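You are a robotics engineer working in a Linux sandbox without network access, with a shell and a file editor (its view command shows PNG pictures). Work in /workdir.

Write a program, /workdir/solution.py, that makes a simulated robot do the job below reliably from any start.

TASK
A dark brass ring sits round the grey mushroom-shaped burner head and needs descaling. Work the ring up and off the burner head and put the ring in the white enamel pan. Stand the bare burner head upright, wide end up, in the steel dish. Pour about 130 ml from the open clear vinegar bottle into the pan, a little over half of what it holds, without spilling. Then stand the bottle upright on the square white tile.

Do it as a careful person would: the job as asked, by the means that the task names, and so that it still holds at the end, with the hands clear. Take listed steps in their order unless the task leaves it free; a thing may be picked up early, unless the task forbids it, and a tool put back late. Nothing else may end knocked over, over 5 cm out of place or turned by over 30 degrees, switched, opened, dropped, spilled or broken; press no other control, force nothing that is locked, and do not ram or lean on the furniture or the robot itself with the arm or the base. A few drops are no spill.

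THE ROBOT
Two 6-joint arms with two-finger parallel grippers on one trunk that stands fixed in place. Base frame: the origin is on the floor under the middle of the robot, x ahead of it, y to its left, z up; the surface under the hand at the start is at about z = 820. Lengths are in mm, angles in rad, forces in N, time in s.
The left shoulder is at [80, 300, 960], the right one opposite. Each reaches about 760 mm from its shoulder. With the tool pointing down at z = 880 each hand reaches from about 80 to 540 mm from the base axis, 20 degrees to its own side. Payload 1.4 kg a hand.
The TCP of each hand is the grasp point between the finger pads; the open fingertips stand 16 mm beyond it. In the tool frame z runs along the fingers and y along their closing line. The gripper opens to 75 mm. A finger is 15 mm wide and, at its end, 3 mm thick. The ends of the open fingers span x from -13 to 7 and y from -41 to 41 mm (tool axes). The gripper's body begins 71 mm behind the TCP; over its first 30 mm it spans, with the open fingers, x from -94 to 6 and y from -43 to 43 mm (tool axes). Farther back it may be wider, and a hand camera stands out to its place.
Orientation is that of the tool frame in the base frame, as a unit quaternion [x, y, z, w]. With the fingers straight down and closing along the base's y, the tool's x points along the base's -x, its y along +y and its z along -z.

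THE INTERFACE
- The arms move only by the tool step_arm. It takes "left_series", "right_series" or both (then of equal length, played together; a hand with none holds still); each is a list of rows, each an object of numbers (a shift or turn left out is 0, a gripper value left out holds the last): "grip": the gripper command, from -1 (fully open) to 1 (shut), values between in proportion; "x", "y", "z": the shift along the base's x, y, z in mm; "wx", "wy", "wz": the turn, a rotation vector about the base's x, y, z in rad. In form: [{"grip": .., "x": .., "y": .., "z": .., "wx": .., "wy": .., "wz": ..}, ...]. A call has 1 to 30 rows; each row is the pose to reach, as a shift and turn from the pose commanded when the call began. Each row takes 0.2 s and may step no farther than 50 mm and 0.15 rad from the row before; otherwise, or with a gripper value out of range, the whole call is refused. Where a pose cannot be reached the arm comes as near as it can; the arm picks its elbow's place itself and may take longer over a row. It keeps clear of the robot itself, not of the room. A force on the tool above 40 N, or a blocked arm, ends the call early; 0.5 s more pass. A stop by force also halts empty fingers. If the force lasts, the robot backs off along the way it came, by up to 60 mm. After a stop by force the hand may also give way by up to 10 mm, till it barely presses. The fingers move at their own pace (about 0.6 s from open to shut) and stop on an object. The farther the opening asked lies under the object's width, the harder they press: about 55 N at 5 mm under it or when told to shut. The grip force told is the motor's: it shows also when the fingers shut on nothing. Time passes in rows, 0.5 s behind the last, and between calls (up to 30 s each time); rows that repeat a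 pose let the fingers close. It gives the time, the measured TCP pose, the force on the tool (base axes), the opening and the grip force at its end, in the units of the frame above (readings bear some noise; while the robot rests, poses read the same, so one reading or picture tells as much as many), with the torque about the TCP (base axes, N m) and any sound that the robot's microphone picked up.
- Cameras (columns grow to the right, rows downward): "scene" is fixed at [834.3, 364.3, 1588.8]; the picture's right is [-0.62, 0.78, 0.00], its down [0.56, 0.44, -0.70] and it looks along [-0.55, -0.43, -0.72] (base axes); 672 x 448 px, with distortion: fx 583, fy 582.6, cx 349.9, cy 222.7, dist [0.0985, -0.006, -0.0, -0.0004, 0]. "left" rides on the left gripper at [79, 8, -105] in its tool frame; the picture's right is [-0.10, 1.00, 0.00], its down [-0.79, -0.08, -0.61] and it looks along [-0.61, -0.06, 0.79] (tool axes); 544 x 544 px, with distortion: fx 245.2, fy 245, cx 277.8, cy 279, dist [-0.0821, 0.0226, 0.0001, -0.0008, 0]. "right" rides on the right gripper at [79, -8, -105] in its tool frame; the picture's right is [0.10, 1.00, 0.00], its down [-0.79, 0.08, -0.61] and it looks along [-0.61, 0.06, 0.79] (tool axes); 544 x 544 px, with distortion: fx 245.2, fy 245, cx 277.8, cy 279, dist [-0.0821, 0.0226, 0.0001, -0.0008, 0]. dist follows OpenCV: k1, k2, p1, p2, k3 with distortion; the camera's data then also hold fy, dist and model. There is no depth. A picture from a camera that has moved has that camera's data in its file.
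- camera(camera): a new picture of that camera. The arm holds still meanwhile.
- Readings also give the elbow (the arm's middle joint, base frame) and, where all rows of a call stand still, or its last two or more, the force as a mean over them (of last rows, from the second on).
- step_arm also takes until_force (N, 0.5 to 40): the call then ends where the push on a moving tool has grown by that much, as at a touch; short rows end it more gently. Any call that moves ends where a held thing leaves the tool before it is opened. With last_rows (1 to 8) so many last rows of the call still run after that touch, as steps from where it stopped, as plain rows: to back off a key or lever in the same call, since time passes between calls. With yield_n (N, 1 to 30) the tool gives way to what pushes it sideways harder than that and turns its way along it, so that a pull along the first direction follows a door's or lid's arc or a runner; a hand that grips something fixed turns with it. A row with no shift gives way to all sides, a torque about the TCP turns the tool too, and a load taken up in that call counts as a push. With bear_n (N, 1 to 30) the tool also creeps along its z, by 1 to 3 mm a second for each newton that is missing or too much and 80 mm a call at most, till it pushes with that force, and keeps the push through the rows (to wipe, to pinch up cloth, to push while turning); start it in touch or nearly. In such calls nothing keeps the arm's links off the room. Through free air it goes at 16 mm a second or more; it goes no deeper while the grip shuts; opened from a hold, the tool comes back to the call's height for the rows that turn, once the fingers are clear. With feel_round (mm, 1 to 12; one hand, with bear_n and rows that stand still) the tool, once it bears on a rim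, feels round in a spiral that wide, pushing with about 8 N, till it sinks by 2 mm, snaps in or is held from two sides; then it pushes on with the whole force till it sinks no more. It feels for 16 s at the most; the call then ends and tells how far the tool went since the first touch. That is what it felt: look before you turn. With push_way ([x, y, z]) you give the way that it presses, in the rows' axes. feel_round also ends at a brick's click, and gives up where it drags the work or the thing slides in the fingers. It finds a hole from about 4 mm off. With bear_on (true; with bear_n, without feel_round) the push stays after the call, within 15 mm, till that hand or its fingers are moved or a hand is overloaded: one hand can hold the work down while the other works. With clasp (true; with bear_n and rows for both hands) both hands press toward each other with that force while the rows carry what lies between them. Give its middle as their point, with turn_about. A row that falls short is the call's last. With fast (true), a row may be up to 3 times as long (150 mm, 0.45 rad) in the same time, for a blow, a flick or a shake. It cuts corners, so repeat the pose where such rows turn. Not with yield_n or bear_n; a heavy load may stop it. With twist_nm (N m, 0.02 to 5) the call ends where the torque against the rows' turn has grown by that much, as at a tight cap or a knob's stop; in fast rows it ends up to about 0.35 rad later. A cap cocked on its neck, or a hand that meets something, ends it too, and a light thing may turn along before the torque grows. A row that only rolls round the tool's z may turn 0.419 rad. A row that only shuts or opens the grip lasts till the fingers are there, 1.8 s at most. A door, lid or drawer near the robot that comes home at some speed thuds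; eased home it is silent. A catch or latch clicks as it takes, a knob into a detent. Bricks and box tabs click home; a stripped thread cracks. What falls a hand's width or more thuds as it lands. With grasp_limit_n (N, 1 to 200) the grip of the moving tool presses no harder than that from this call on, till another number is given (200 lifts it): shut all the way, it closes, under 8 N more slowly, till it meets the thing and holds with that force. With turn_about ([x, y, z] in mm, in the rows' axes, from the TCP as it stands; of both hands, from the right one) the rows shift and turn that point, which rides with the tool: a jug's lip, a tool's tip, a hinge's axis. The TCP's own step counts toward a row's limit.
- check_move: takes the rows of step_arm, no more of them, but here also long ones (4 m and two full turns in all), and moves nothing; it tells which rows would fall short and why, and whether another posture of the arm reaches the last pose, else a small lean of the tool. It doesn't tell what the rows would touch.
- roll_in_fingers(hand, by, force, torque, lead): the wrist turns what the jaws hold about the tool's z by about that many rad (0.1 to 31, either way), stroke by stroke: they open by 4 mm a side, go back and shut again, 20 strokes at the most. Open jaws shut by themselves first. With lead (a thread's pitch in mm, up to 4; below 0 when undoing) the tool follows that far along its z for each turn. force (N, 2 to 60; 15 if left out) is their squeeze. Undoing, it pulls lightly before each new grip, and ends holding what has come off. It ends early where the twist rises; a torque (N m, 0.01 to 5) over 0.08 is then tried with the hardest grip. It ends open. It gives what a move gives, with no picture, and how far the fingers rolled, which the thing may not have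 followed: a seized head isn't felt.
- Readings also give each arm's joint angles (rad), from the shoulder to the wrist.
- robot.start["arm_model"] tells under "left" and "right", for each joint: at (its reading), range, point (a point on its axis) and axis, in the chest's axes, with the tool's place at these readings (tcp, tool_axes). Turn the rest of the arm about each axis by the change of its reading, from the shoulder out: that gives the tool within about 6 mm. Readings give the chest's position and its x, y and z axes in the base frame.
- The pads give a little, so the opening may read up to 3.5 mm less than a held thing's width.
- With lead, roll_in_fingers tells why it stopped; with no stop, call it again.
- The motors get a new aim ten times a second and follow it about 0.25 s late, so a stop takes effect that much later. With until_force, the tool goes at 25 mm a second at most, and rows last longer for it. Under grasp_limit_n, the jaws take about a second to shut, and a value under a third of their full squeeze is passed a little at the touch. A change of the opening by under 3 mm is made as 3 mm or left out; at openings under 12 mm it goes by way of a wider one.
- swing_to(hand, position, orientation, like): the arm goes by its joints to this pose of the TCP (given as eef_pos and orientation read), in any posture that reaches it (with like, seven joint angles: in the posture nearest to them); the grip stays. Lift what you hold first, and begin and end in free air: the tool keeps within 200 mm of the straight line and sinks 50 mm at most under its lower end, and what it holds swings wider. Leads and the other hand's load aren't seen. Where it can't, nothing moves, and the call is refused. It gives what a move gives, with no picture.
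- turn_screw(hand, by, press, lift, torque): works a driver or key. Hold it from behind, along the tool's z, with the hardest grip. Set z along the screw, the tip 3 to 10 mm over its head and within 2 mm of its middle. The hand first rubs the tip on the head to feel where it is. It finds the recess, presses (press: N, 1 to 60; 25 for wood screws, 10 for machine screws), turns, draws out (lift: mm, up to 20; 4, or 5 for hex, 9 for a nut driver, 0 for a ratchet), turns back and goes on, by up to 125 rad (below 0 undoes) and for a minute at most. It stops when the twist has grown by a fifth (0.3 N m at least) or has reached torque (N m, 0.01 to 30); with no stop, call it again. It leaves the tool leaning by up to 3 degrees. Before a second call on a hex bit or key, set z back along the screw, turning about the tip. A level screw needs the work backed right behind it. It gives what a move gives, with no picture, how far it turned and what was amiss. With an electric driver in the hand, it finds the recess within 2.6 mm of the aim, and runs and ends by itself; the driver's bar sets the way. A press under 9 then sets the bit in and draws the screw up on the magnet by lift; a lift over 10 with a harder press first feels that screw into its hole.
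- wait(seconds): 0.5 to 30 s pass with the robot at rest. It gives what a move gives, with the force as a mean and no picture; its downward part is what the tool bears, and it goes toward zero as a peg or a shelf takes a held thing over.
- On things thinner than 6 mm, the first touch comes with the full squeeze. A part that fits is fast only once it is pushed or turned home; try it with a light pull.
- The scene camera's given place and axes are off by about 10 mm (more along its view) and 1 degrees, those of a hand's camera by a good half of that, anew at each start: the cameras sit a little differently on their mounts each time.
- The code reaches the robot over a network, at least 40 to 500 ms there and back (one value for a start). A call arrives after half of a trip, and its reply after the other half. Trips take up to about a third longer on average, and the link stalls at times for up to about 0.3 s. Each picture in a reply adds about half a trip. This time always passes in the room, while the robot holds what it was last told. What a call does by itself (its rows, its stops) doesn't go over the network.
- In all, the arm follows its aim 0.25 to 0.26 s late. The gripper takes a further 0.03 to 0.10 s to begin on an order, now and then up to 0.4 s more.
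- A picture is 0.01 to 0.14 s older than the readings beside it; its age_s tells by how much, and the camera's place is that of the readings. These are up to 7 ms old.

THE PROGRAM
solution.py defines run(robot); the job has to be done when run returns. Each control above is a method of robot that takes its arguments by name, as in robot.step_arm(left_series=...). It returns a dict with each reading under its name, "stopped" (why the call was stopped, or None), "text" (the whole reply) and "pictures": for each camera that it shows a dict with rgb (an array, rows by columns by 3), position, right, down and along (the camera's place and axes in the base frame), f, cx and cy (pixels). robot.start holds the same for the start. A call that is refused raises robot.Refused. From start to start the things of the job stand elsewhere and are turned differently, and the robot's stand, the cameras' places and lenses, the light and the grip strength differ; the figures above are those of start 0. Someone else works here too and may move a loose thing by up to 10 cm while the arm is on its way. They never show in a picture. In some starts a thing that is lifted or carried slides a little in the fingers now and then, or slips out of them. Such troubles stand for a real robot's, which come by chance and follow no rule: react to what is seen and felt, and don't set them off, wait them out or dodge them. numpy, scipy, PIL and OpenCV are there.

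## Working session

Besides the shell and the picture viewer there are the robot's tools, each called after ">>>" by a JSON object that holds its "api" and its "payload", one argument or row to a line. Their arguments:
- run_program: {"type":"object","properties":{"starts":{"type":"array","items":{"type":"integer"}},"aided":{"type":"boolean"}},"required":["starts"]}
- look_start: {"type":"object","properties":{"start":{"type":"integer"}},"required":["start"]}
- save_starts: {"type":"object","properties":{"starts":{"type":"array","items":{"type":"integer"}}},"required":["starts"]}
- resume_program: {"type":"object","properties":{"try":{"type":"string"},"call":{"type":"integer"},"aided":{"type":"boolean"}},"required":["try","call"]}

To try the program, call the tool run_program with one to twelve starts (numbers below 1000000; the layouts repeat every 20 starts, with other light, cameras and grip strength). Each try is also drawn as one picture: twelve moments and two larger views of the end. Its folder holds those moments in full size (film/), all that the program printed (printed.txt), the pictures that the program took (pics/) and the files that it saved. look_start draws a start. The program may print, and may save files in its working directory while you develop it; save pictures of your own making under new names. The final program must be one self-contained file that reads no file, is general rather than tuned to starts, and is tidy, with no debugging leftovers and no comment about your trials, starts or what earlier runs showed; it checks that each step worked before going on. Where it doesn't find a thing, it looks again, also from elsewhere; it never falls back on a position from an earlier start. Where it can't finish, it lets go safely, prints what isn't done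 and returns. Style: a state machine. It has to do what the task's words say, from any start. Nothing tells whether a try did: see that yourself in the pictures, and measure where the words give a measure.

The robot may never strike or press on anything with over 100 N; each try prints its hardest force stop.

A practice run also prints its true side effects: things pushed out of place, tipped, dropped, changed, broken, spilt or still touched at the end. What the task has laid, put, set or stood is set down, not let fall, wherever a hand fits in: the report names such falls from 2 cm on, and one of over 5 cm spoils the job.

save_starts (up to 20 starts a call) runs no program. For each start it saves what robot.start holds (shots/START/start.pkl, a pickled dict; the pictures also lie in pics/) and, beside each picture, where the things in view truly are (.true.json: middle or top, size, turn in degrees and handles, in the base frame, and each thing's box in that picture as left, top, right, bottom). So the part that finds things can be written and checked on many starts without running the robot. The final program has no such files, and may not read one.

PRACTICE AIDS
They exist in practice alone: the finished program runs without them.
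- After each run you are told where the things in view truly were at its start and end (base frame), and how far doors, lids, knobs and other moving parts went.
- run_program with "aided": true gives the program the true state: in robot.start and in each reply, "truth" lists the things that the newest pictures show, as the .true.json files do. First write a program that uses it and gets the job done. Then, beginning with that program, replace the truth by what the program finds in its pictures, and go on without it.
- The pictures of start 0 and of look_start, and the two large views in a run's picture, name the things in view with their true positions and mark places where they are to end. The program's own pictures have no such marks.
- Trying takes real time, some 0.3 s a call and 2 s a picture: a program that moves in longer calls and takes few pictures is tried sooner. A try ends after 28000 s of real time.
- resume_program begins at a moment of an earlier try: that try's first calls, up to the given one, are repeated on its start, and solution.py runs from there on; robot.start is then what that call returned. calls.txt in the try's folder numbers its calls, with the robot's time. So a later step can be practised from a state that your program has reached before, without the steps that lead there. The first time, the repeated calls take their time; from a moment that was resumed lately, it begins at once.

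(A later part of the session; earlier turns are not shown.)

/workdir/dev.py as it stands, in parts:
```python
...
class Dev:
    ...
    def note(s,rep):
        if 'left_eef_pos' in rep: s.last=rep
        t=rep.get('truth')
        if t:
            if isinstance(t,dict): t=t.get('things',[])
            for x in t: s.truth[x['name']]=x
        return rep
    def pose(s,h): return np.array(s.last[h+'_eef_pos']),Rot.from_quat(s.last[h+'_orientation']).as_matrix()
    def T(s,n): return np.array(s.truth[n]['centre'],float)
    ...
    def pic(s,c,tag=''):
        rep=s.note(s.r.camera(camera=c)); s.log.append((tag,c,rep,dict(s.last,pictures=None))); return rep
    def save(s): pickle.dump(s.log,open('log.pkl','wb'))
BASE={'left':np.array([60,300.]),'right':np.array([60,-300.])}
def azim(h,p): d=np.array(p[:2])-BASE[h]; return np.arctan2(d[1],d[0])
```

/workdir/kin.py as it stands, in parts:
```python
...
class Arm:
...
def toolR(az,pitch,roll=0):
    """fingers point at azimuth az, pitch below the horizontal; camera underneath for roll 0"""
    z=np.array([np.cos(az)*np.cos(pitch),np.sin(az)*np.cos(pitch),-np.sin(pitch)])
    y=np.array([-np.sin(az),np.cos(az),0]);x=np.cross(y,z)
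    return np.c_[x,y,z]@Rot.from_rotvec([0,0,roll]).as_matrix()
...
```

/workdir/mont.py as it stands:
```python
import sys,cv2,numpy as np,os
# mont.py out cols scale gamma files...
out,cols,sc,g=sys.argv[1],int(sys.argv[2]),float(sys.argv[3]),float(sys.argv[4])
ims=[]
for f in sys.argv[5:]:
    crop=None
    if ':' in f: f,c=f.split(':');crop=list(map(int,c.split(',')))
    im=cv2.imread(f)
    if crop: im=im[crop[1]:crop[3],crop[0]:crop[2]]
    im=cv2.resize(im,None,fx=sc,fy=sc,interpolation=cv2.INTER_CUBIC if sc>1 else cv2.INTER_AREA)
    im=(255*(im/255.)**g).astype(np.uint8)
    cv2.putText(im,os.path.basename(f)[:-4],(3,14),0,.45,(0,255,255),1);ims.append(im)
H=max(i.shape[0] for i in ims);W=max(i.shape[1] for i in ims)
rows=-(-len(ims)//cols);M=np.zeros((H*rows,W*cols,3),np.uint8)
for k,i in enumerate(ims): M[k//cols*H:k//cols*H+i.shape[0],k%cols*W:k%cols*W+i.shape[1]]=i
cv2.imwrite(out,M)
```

```bash
cd /workdir; cut -c1-230 runs/003_start1/printed.txt | sed -n 3,82p | grep -v "^left -> .*err \[ *-\?0\.[0-9]* *-\?0\.[0-9]* *-\?0\.[0-9 ]*\]"; python3 -c "
import pickle,cv2,os
L=pickle.load(open('runs/003_start1/log.pkl','rb'))
os.makedirs('v/p',exist_ok=True)
for t,c,r,l in L: cv2.imwrite('v/p/%s_%s.png'%(t.replace(' ','_'),c[0]),r['pictures'][c]['rgb'][:,:,::-1])
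"; P=v/p;  python3 mont.py v/a.png 4 0.75 0.8 $P/{pre_ring,at_ring,grip_ring,lifted,over_pan,in_pan,pre_head,head,head_up,over_dish,in_dish,out}_l.png:0,0,544,420
```

```text
left -> [442.2  39.4 920. ] err [ 0.1  0.4 11. ] [-0.8 -0.4  0.2] F [-2.3, 2.2, 1.4] w 75.0 t 5.1 
left -> [446.3  36.6 850. ] err [ 1.1 -0.8  0.7] [ 0.  -0.2  0.1] F [-1.8, 0.8, 3.5] w 75.0 t 7.2 
left -> [500.   0. 846.] err [-2.5  0.7 -1.7] [-0.  -0.5  0.2] F [-5.3, 3.4, 1.0] w 75.0 t 10.3 
    brass collar [502.0, -8.0, 837.0] 0 [820.0, 855.0] []
left grip 1 67.7 24.1 [-3.7, 2.4, 0.9] 
    brass collar [500.0, -10.0, 838.0] 0 [820.0, 855.0] []
left -> [500.   0. 925.] err [ -2.8   1.8 -16.6] [ 1.   1.7 -0. ] F [1.5, -1.2, -3.1] w 67.5 t 15.2 
    brass collar [500.0, -10.0, 915.0] 1 [897.0, 933.0] []
    stove burner head [498.0, -1.0, 845.0] 0 [820.0, 870.0] []
left -> [616.6  16.8 925. ] err [ 1.1 -2.1 17.5] [-0.8 -1.6 -0.2] F [-8.8, 3.5, -2.0] w 67.5 t 17.7 
left -> [616.6  16.8 925. ] err [ 0.3 -0.1  1.7] [ 0.1 -0.4  0.2] F [-2.1, 0.5, 0.3] w 67.5 t 18.6 
    brass collar [617.0, 8.0, 918.0] 2 [899.0, 937.0] []
left -> [616.6  16.8 848. ] err [-0.9  0.6 78.3] [0.3 0.1 0.2] F [-4.4, 2.0, -1.7] w 67.5 t 19.8 stopped in row 1 (left hand): the force on the tool changed by as much as was asked; the commanded pose now lies on the row's line, a
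    brass collar [615.0, 8.0, 917.0] 1 [899.0, 935.0] []
left grip -1 75.0 0.0 [-4.4, 3.4, -1.6] 
    brass collar [617.0, 8.0, 841.0] 0 [824.0, 859.0] []
left -> [603.3  23.6 925. ] err [  0.4   0.1 -15.3] [0.8 1.1 0. ] F [-3.2, 1.3, -2.0] w 75.0 t 22.1 
left -> [603.3  23.6 925. ] err [ 1.2 -0.8  3.1] [-0.2 -0.2 -0.2] F [-1.4, -0.2, -3.1] w 75.0 t 22.9 
    brass collar [617.0, 8.0, 841.0] 0 [824.0, 859.0] []
left -> [450.4  33.8 920. ] err [2.8 1.2 6.6] [-0.5 -0.3  0.3] F [5.6, -4.6, 0.5] w 75.0 t 25.1 
left -> [450.4  33.8 920. ] err [-1.1  1.5  0.1] [-0. -0.  0.] F [-1.5, 0.6, -0.7] w 75.0 t 25.9 
left -> [450.4  33.8 868. ] err [ 0.3 -1.2  9.6] [-0.5 -0.8  0. ] F [1.0, 0.1, 2.0] w 75.0 t 27.0 
left -> [450.4  33.8 868. ] err [ 0.2 -1.3 -0.4] [-0.2 -0.2 -0. ] F [1.0, 0.1, 3.5] w 75.0 t 27.8 
left -> [500.   0. 866.] err [-1.7  0.3 -1.7] [-0.2 -0.2  0.2] F [-5.4, 3.9, 0.8] w 75.0 t 29.9 
left -> [500.   0. 866.] err [ 0.4 -0.7  1.2] [ 0.  -0.1 -0.2] F [-4.2, 3.2, 0.2] w 75.0 t 30.7 
left grip 1 46.1 22.8 [-2.2, 2.5, -0.4] 
    stove burner head [495.0, -5.0, 845.0] 0 [820.0, 870.0] []
left -> [500.   0. 935.] err [ -4.6   3.8 -20.7] [ 1.8  2.3 -0.3] F [0.0, -0.3, -5.6] w 46.1 t 34.4 
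left -> [500.   0. 935.] err [ 0.  -0.4 -3. ] [ 0.3  0.7 -0.1] F [8.0, -4.6, -1.0] w 46.1 t 35.4 
    stove burner head [493.0, -6.0, 909.0] 1 [884.0, 935.0] []
left -> [564. 201. 935.] err [-1.9 -2.2  4.1] [-0.2 -0.4  0.2] F [5.2, -1.6, -1.9] w 46.1 t 37.8 
left -> [564. 201. 935.] err [-0.9 -1.7  4.6] [-0.2 -0.6  0.1] F [0.5, -0.7, -0.5] w 46.1 t 38.7 
left -> [564. 201. 860.] err [-3.9 -1.2 76.8] [-0.   0.4 -0.1] F [-0.2, 0.3, 0.2] w 46.1 t 40.0 stopped in row 2 (left hand): the force on the tool changed by as much as was asked; the commanded pose now lies on the row's line, as
    stove burner head [555.0, 196.0, 915.0] 1 [890.0, 941.0] []
left grip -1 75.0 0.0 [1.2, -0.4, 0.1] 
left -> [534.6 206.8 950. ] err [ 4.3 -1.  -0.6] [-0.3 -0.6 -0. ] F [5.3, -0.9, 0.6] w 75.0 t 42.7 
left -> [534.6 206.8 950. ] err [-0.4 -0.3 -1.9] [-0.   0.1  0.1] F [0.5, -1.0, -1.3] w 75.0 t 43.5 
    stove burner head [554.0, 196.0, 859.0] 0 [834.0, 884.0] []
left -> [514.1  68.9 930. ] err [-3.3  2.9  7.7] [ 0.2 -0.5  0. ] F [-11.0, 5.7, -4.0] w 75.0 t 45.4 
right -> [ 474.9 -180.6  930. ] err [ 0.7 -1.2  4.1] [ 0.2 -0.3 -0.3] F [0.5, -0.6, 2.5] w 75.0 t 49.5 
right -> [ 474.9 -180.6  930. ] err [0.4 0.5 0.6] [-0.1 -0.2  0.1] F [-3.4, -2.3, 1.5] w 75.0 t 50.3 
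right -> [ 513.3 -169.6  905. ] err [-3.8 -0.8 -4.4] [-0.4  0.8  0. ] F [-4.8, -2.0, 1.7] w 75.0 t 51.4 
right -> [ 513.3 -169.6  905. ] err [-0.   0.5 -0.8] [-0.1 -0.  -0. ] F [-3.8, -1.0, 0.9] w 75.0 t 52.2 
right -> [ 571. -153.  905.] err [2.2 0.5 3.6] [ 0.1 -0.8 -0. ] F [-4.5, -1.3, 0.8] w 75.0 t 54.3 
right -> [ 571. -153.  905.] err [ 0.8 -0.1  0.5] [ 0. -0. -0.] F [-2.3, -1.5, -0.1] w 75.0 t 55.1 
right grip 1 61.1 49.8 [-1.0, -0.8, -0.4] 
    vinegar bottle [572.0, -157.0, 908.0] 0 [820.0, 995.0] []
right -> [ 571. -153.  960.] err [-11.2  -2.6 -35.4] [-1.4  5.6  0.1] F [-2.1, -0.7, -5.7] w 61.1 t 58.6 
right -> [ 571. -153.  960.] err [-0.9 -0.9 -6.1] [-0.2  1.1 -0.1] F [0.6, 0.5, -5.6] w 61.1 t 59.6 
    vinegar bottle [571.0, -158.0, 954.0] 1 [866.0, 1043.0] []
right -> [639.2 -13.2 980. ] err [ 4.7 -1.1 14.2] [ 0.6 -2.3  0.3] F [-8.4, -5.7, -3.2] w 61.1 t 62.1 
right -> [655.8 -55.1 967.1] err [0.5 2.4 4.2] [0.5 0.7 2.3] F [0.1, 0.6, -0.6] w 61.1 t 64.9 
right -> [664.7 -77.3 947.1] err [2.6 0.3 0.4] [ 0.3 -0.2  1.2] F [1.0, 0.2, -2.5] w 61.1 t 67.4 
right -> [668.  -85.7 940. ] err [ 0.3  0.2 -0.7] [-0.2  0.2  0.7] F [-6.8, -5.2, 0.7] w 61.1 t 69.0 
right -> [669.6 -89.6 938.4] err [1.  1.3 1.4] [ 0.2 -0.1  0.5] F [-0.3, 0.5, -1.1] w 61.1 t 70.3 
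    vinegar bottle [674.0, -83.0, 932.0] 67 [858.0, 1006.0] []
[0.9, 0.0, -0.8] [0.05, 0.11, 0.03] []
right -> [670.5 -91.8 940.2] err [0.3 0.5 0.1] [-0.4  0.   0.3] F [-3.4, -3.0, -0.8] w 61.1 t 77.2 
    vinegar bottle [675.0, -85.0, 931.0] 71 [863.0, 1000.0] []
[-0.3, -1.3, -0.6] [0.04, 0.08, 0.05] []
right -> [671.2 -93.6 942.2] err [0.4 0.3 1.3] [ 0.2 -0.3  0.2] F [4.9, 1.7, -1.6] w 61.1 t 84.2 
    vinegar bottle [675.0, -87.0, 933.0] 75 [869.0, 997.0] []
[0.6, 0.5, -0.8] [0.05, 0.11, 0.04] []
right -> [671.7 -95.  944.3] err [-0.2  0.4 -1.9] [-0.2  0.1  0.3] F [-6.0, -4.4, 0.5] w 61.1 t 91.4 
    vinegar bottle [676.0, -88.0, 932.0] 79 [874.0, 991.0] []
[-1.1, -0.9, -0.7] [0.06, 0.06, 0.03] []
right -> [672.  -95.8 945.9] err [ 0.2 -1.  -0.8] [ 0.2  0.2 -0. ] F [-1.7, -0.5, -0.1] w 61.1 t 98.1 
    vinegar bottle [676.0, -88.0, 934.0] 82 [879.0, 989.0] []
[-3.0, -1.2, -0.4] [0.02, 0.05, -0.02] []
right -> [672.3 -96.4 947.6] err [0.2 0.1 0.4] [-0.   0.3  0.2] F [-1.8, -1.6, -0.1] w 61.1 t 105.0 
    vinegar bottle [677.0, -88.0, 937.0] 85 [886.0, 987.0] []
[-2.0, -2.5, 0.2] [-0.02, 0.1, 0.01] []
right -> [672.4 -96.8 949.3] err [0.5 0.3 1.3] [ 0.  -0.6  0.2] F [-4.6, -1.8, 0.2] w 61.1 t 112.0 
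    vinegar bottle [678.0, -88.0, 939.0] 89 [893.0, 984.0] []
[-2.9, -2.2, -0.1] [-0.02, 0.14, -0.03] []
```

View /workdir/v/a.png

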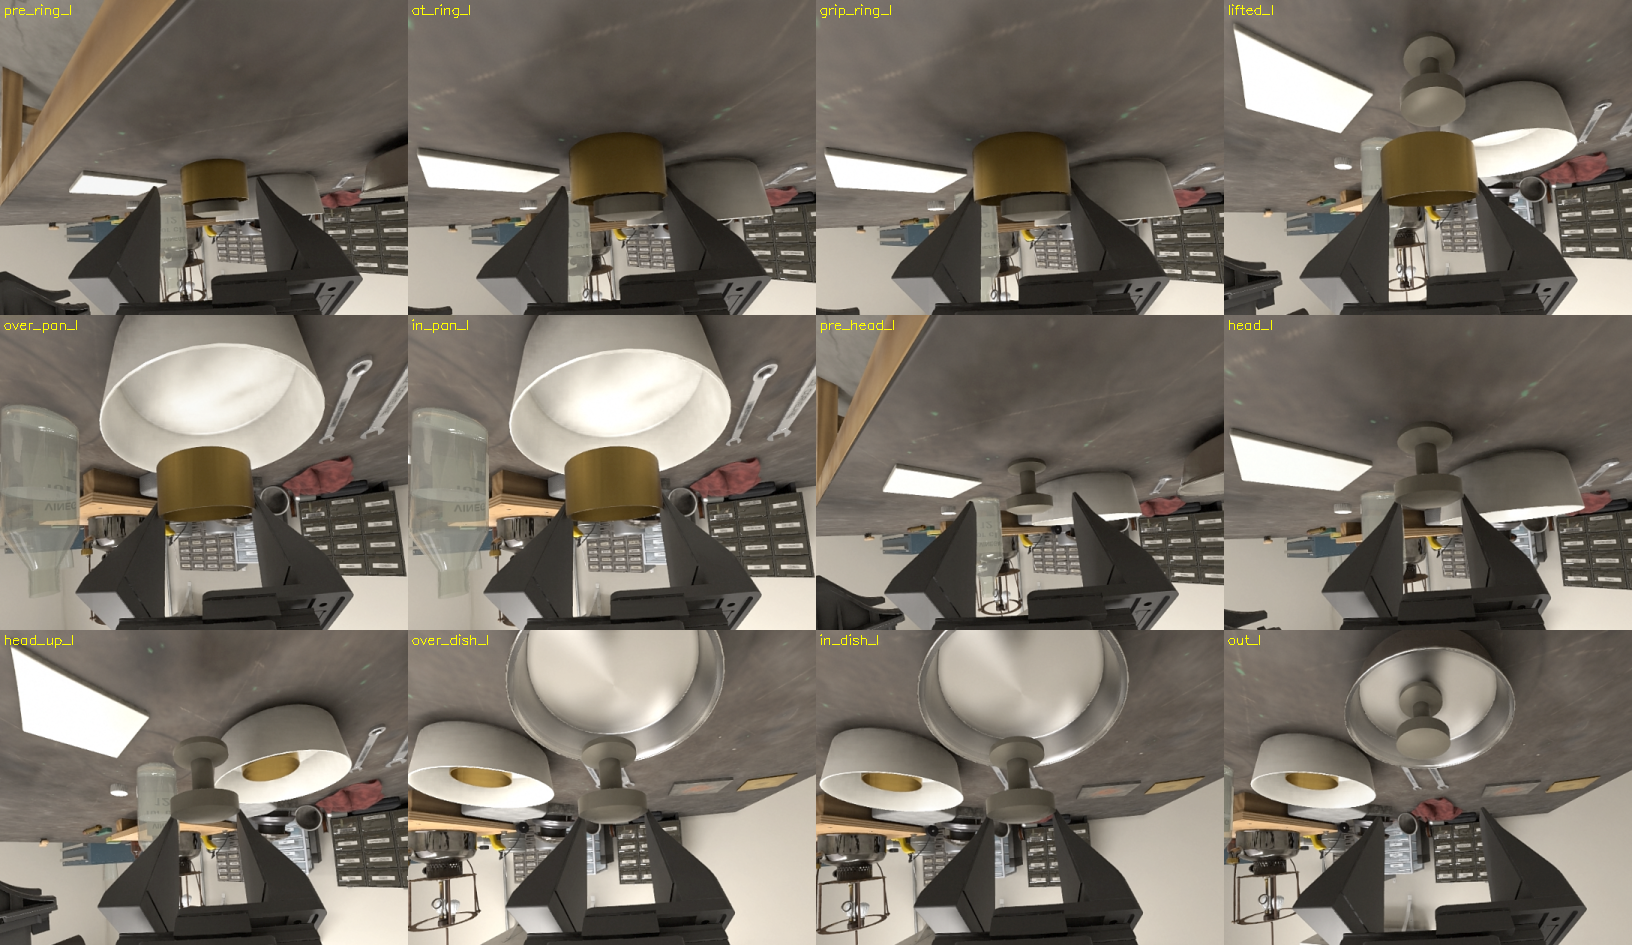

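```bash
cd /workdir; P=v/p;  python3 mont.py v/a.png 4 0.75 0.9 $P/{at_bottle,up,30,50,66,70,74,78,81,84,90,after}_r.png:0,0,544,440;  python3 mont.py v/b.png 3 1.5 1 $P/{66,74,78,81,84,90}_l.png:100,100,440,400
```

```text
(no output)
```

View /workdir/v/a.png

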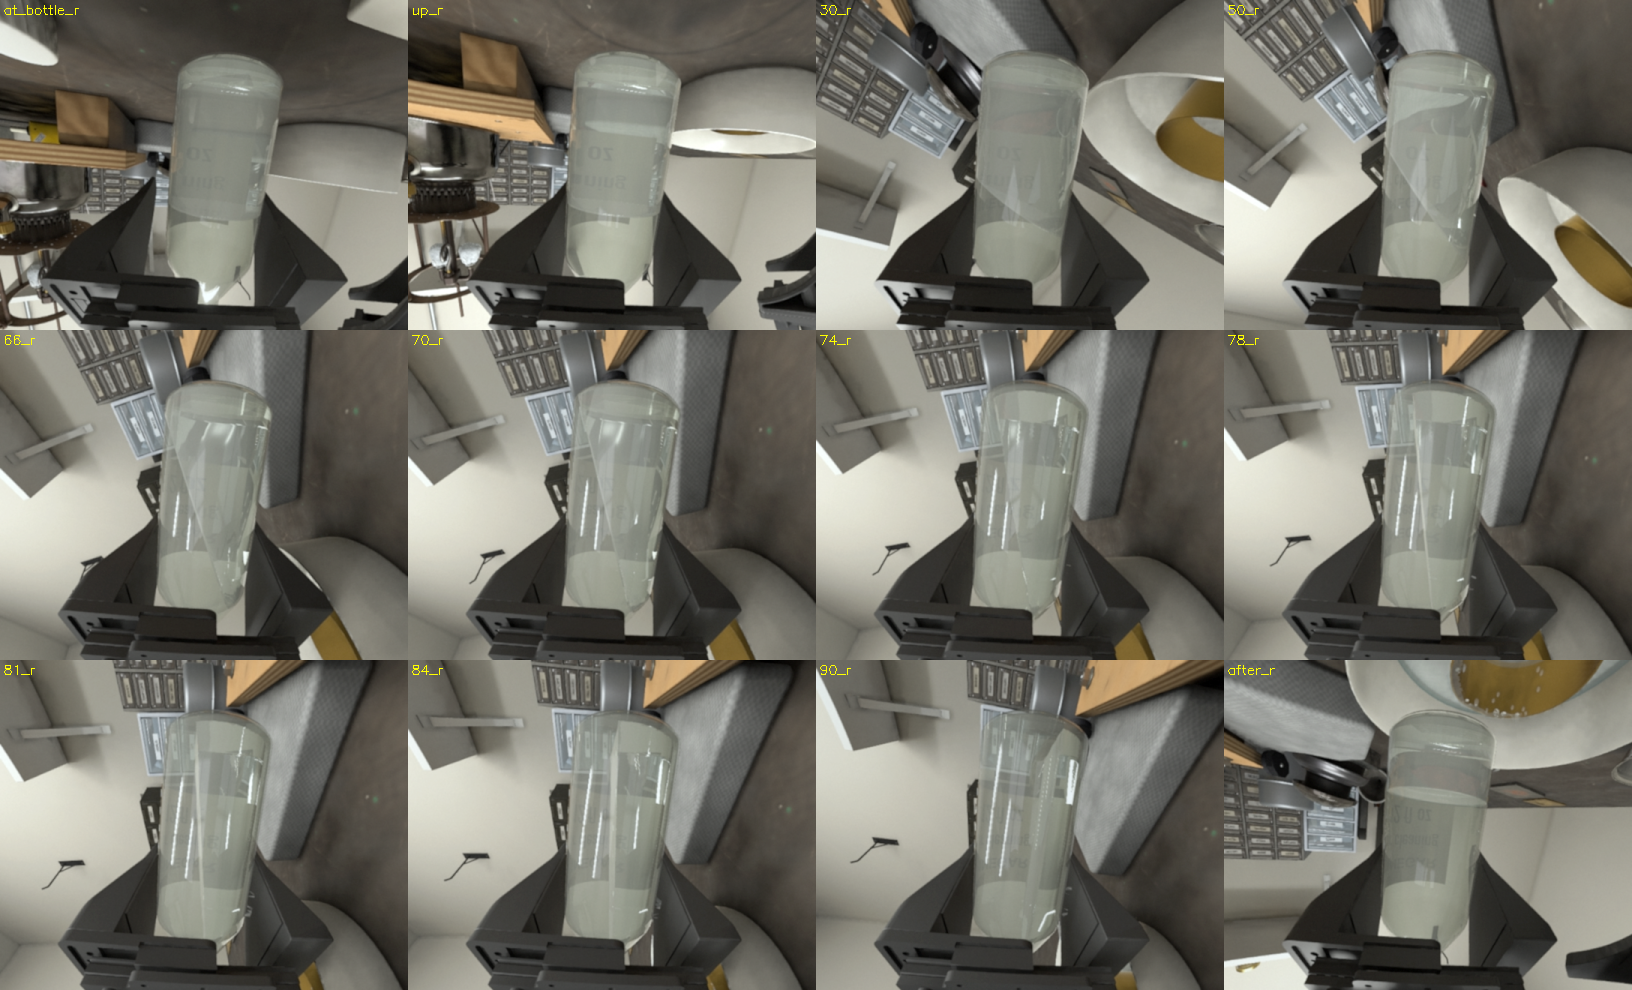

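View /workdir/v/b.png

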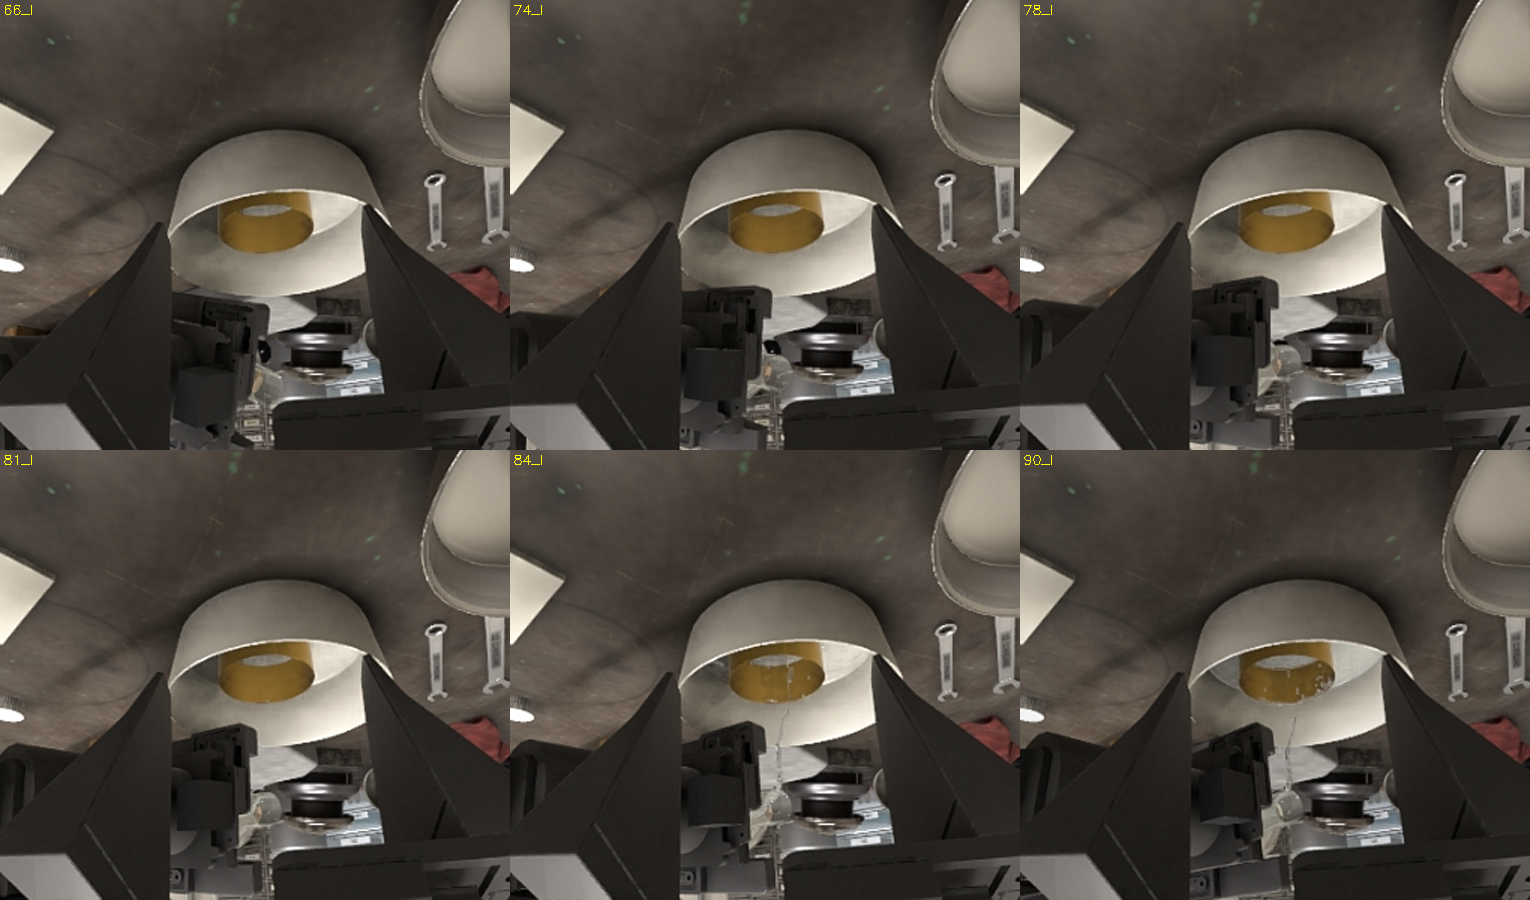

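```bash
cd /workdir; P=v/p;  python3 mont.py v/a.png 3 2.6 1 $P/81_l.png:200,180,390,320 $P/84_l.png:200,180,390,320 $P/after_l.png:200,180,390,320 $P/after_r.png:160,0,400,220 $P/_s.png:370,265,520,405 $P/end_r.png:200,60,380,300
```

```text
(no output)
```

View /workdir/v/a.png

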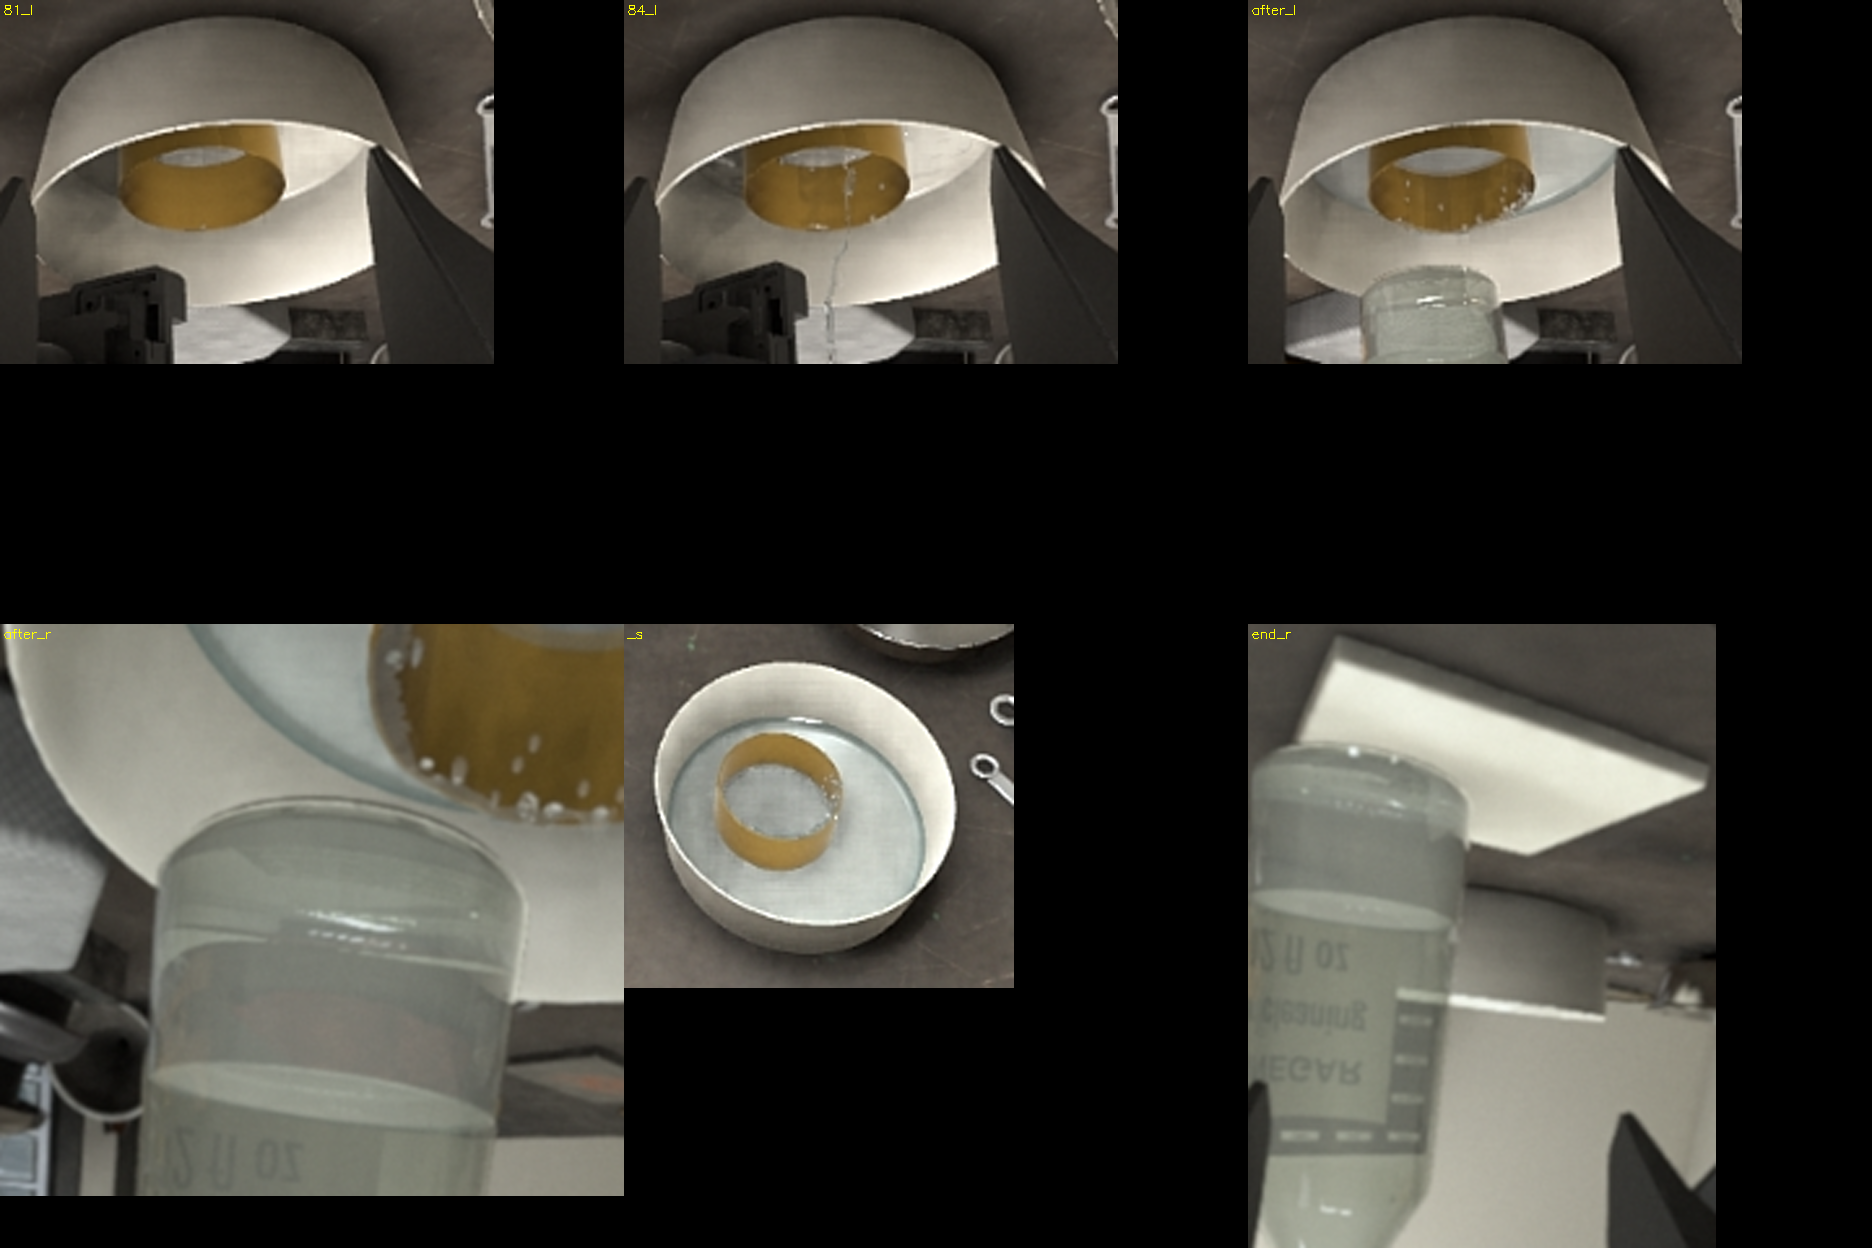

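```bash
cd /workdir
cat > vis.py <<'E'
import numpy as np, cv2
from scipy.spatial.transform import Rotation as Rot
from scipy.ndimage import map_coordinates, gaussian_filter1d
def rv(w): return Rot.from_rotvec(w).as_matrix()
class View:
    def __init__(s,pic):
        s.rgb=pic['rgb'];s.p=np.array(pic['position'],float)
        s.R=Rot.from_matrix(np.c_[pic['right'],pic['down'],pic['along']]).as_matrix()
        s.f=np.array([pic['f'],pic.get('fy',pic['f'])]);s.c=np.array([pic['cx'],pic['cy']]);s.dist=np.array(pic['dist'],float)
        s.lab=cv2.cvtColor(cv2.GaussianBlur(s.rgb.astype(np.float32)/255,(0,0),.7),cv2.COLOR_RGB2Lab)
    def project(s,P,p=None,R=None):
        q=(P-(s.p if p is None else p))@(s.R if R is None else R)
        z=np.maximum(q[...,2],1.);x=np.clip(q[...,0]/z,-2,2);y=np.clip(q[...,1]/z,-2,2)
        k1,k2,p1,p2,k3=s.dist;r=x*x+y*y;g=1+r*(k1+r*(k2+r*k3))
        return np.stack([x*g+2*p1*x*y+p2*(r+2*x*x),y*g+p1*(r+2*y*y)+2*p2*x*y],-1)*s.f+s.c
    def inside(s,uv,m=3):
        h,w=s.rgb.shape[:2];return (uv[...,0]>m)&(uv[...,0]<w-1-m)&(uv[...,1]>m)&(uv[...,1]<h-1-m)
    def sample(s,img,uv):
        u=uv.reshape(-1,uv.shape[-2],2).astype(np.float32)
        o=cv2.remap(img,u[...,0],u[...,1],cv2.INTER_LINEAR,borderMode=cv2.BORDER_REPLICATE)
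        return o.reshape(uv.shape[:-1]+img.shape[2:])
    def rays(s,uv):
        K=np.array([[s.f[0],0,s.c[0]],[0,s.f[1],s.c[1]],[0,0,1]])
        x=cv2.undistortPointsIter(np.array(uv,float).reshape(-1,1,2),K,s.dist,None,None,(3,40,1e-6))[:,0]
        return np.c_[x,np.ones(len(x))]
E
cat > ana1.py <<'E'
import pickle,sys
from vis import *
np.set_printoptions(precision=2,suppress=True,linewidth=160)
L=pickle.load(open('runs/003_start1/log.pkl','rb'))
D={(t,c):(r,l) for t,c,r,l in L}
def circ(c,r,z,n=90):
    a=np.linspace(0,2*np.pi,n);return np.c_[c[0]+r*np.cos(a),c[1]+r*np.sin(a),np.full(n,820.+z)]
ims=[]
for k in [('lifted','left'),('over pan','left'),('watch','left'),('pre bottle','right')]:
    r,l=D[k];v=View(r['pictures'][k[1]]);im=v.rgb[:,:,::-1].copy()
    for c,cs in [((630,10),[(80,55),(70,0)]),((564,201),[(73,42)]),((571,-153),[(31,0),(31,122),(12,175)]),((498,-1),[(24,50),(18,0)])]:
        for rr,z in cs: cv2.polylines(im,[(v.project(circ(c,rr,z))*16).astype(np.int32)],False,(0,0,255),1,cv2.LINE_AA,4)
    ims.append(im[:400])
cv2.imwrite('v/a.png',np.vstack([np.hstack(ims[:2]),np.hstack(ims[2:])]))
E
python3 ana1.py
```

```text
(no output)
```

View /workdir/v/a.png

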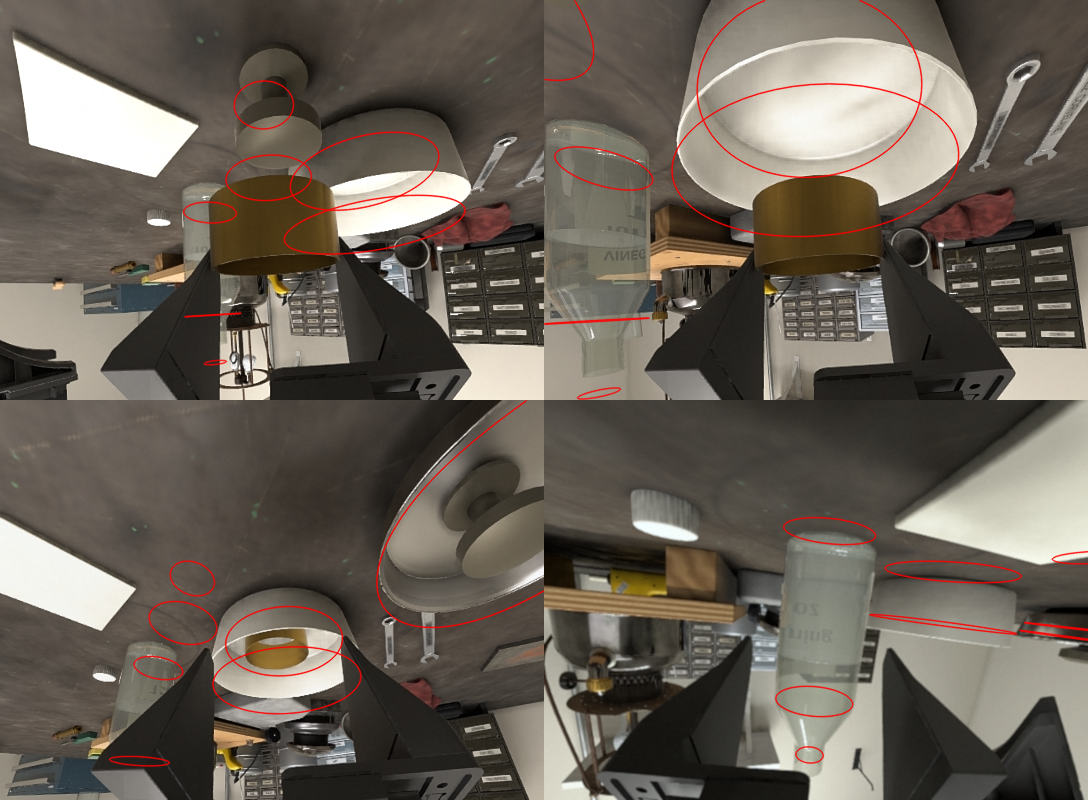

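```bash
cd /workdir; cat > solution.py <<'E'
import sys; sys.path.insert(0,'/workdir')
from dev import *
def run(robot):
    d=Dev(robot); rng=np.random.default_rng(1)
    b=d.T('brass collar')
    arms={h:Arm(robot.start['arm_model'][h]) for h in BASE}
    cmd={h:d.pose(h) for h in BASE}; rec=[]
    def go(h,p,R,n=None,grip=None):
        p0,R0=cmd[h];dp=np.array(p)-p0;w=Rot.from_matrix(R@R0.T).as_rotvec()
        n=n or int(max(2,np.ceil(np.linalg.norm(dp)/25),np.ceil(np.linalg.norm(w)/.08)))
        rows=[dict(zip(['x','y','z','wx','wy','wz'],map(float,np.r_[dp,w]*i/n))) for i in range(1,n+1)]
        if grip is not None:
            for r in rows:r['grip']=grip
        rep=d.note(robot.step_arm(**{h+'_series':rows+rows[-1:]}))
        cmd[h]=(np.array(p,float),R)
        rec.append((h,np.array(p,float),R,dict(rep,pictures=None,truth=None)))
        if rep['stopped']:print(rep['stopped'])
    def at(h,r,az,z,pit,yaw=0,roll=0,**k):
        s=-1 if h=='left' else 1; az=np.radians(az)*s
        go(h,np.r_[BASE[h]+r*np.array([np.cos(az),np.sin(az)]),z],toolR(az+s*np.radians(yaw),np.radians(pit),np.radians(roll)),**k)
    for h in BASE:
        p,R=cmd[h];go(h,p+[-20,0,70],R)
    for h in BASE: at(h,300,0,1060,55)
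    d.pic('scene','clear')
    for h in BASE:
        for a in [(330,20,1060,55,10),(400,30,1070,45),(450,15,1050,45,20),(480,35,1060,35),(420,40,1050,60,-15),(520,25,1050,30,0,25),(380,25,1100,50,0,-25),(330,20,1060,55,10)]:
            at(h,*a);d.pic(h,'cal')
        for g in (0,.5,1,-1):
            at(h,330,20,1060,55,10,grip=g,n=5);d.pic(h,'grip')
        for k in range(14):
            p,R=cmd[h];go(h,p+rng.normal(0,8,3),Rot.from_rotvec(rng.normal(0,.02,3)).as_matrix()@R)
        if h=='left':
            r=np.linalg.norm(b[:2]-BASE[h]);az=-np.degrees(azim(h,b))
            for a in [(r-80,az,990,45),(r-60,az,930,45),(r,az,930,45),(r-30,az,910,45),(r-80,az,990,45)]:
                at(h,*a);d.pic(h,'near')
        at(h,300,0,1060,55)
    d.save();pickle.dump((rec,robot.start,d.truth),open('rec.pkl','wb'))
E
```

```text
(no output)
```

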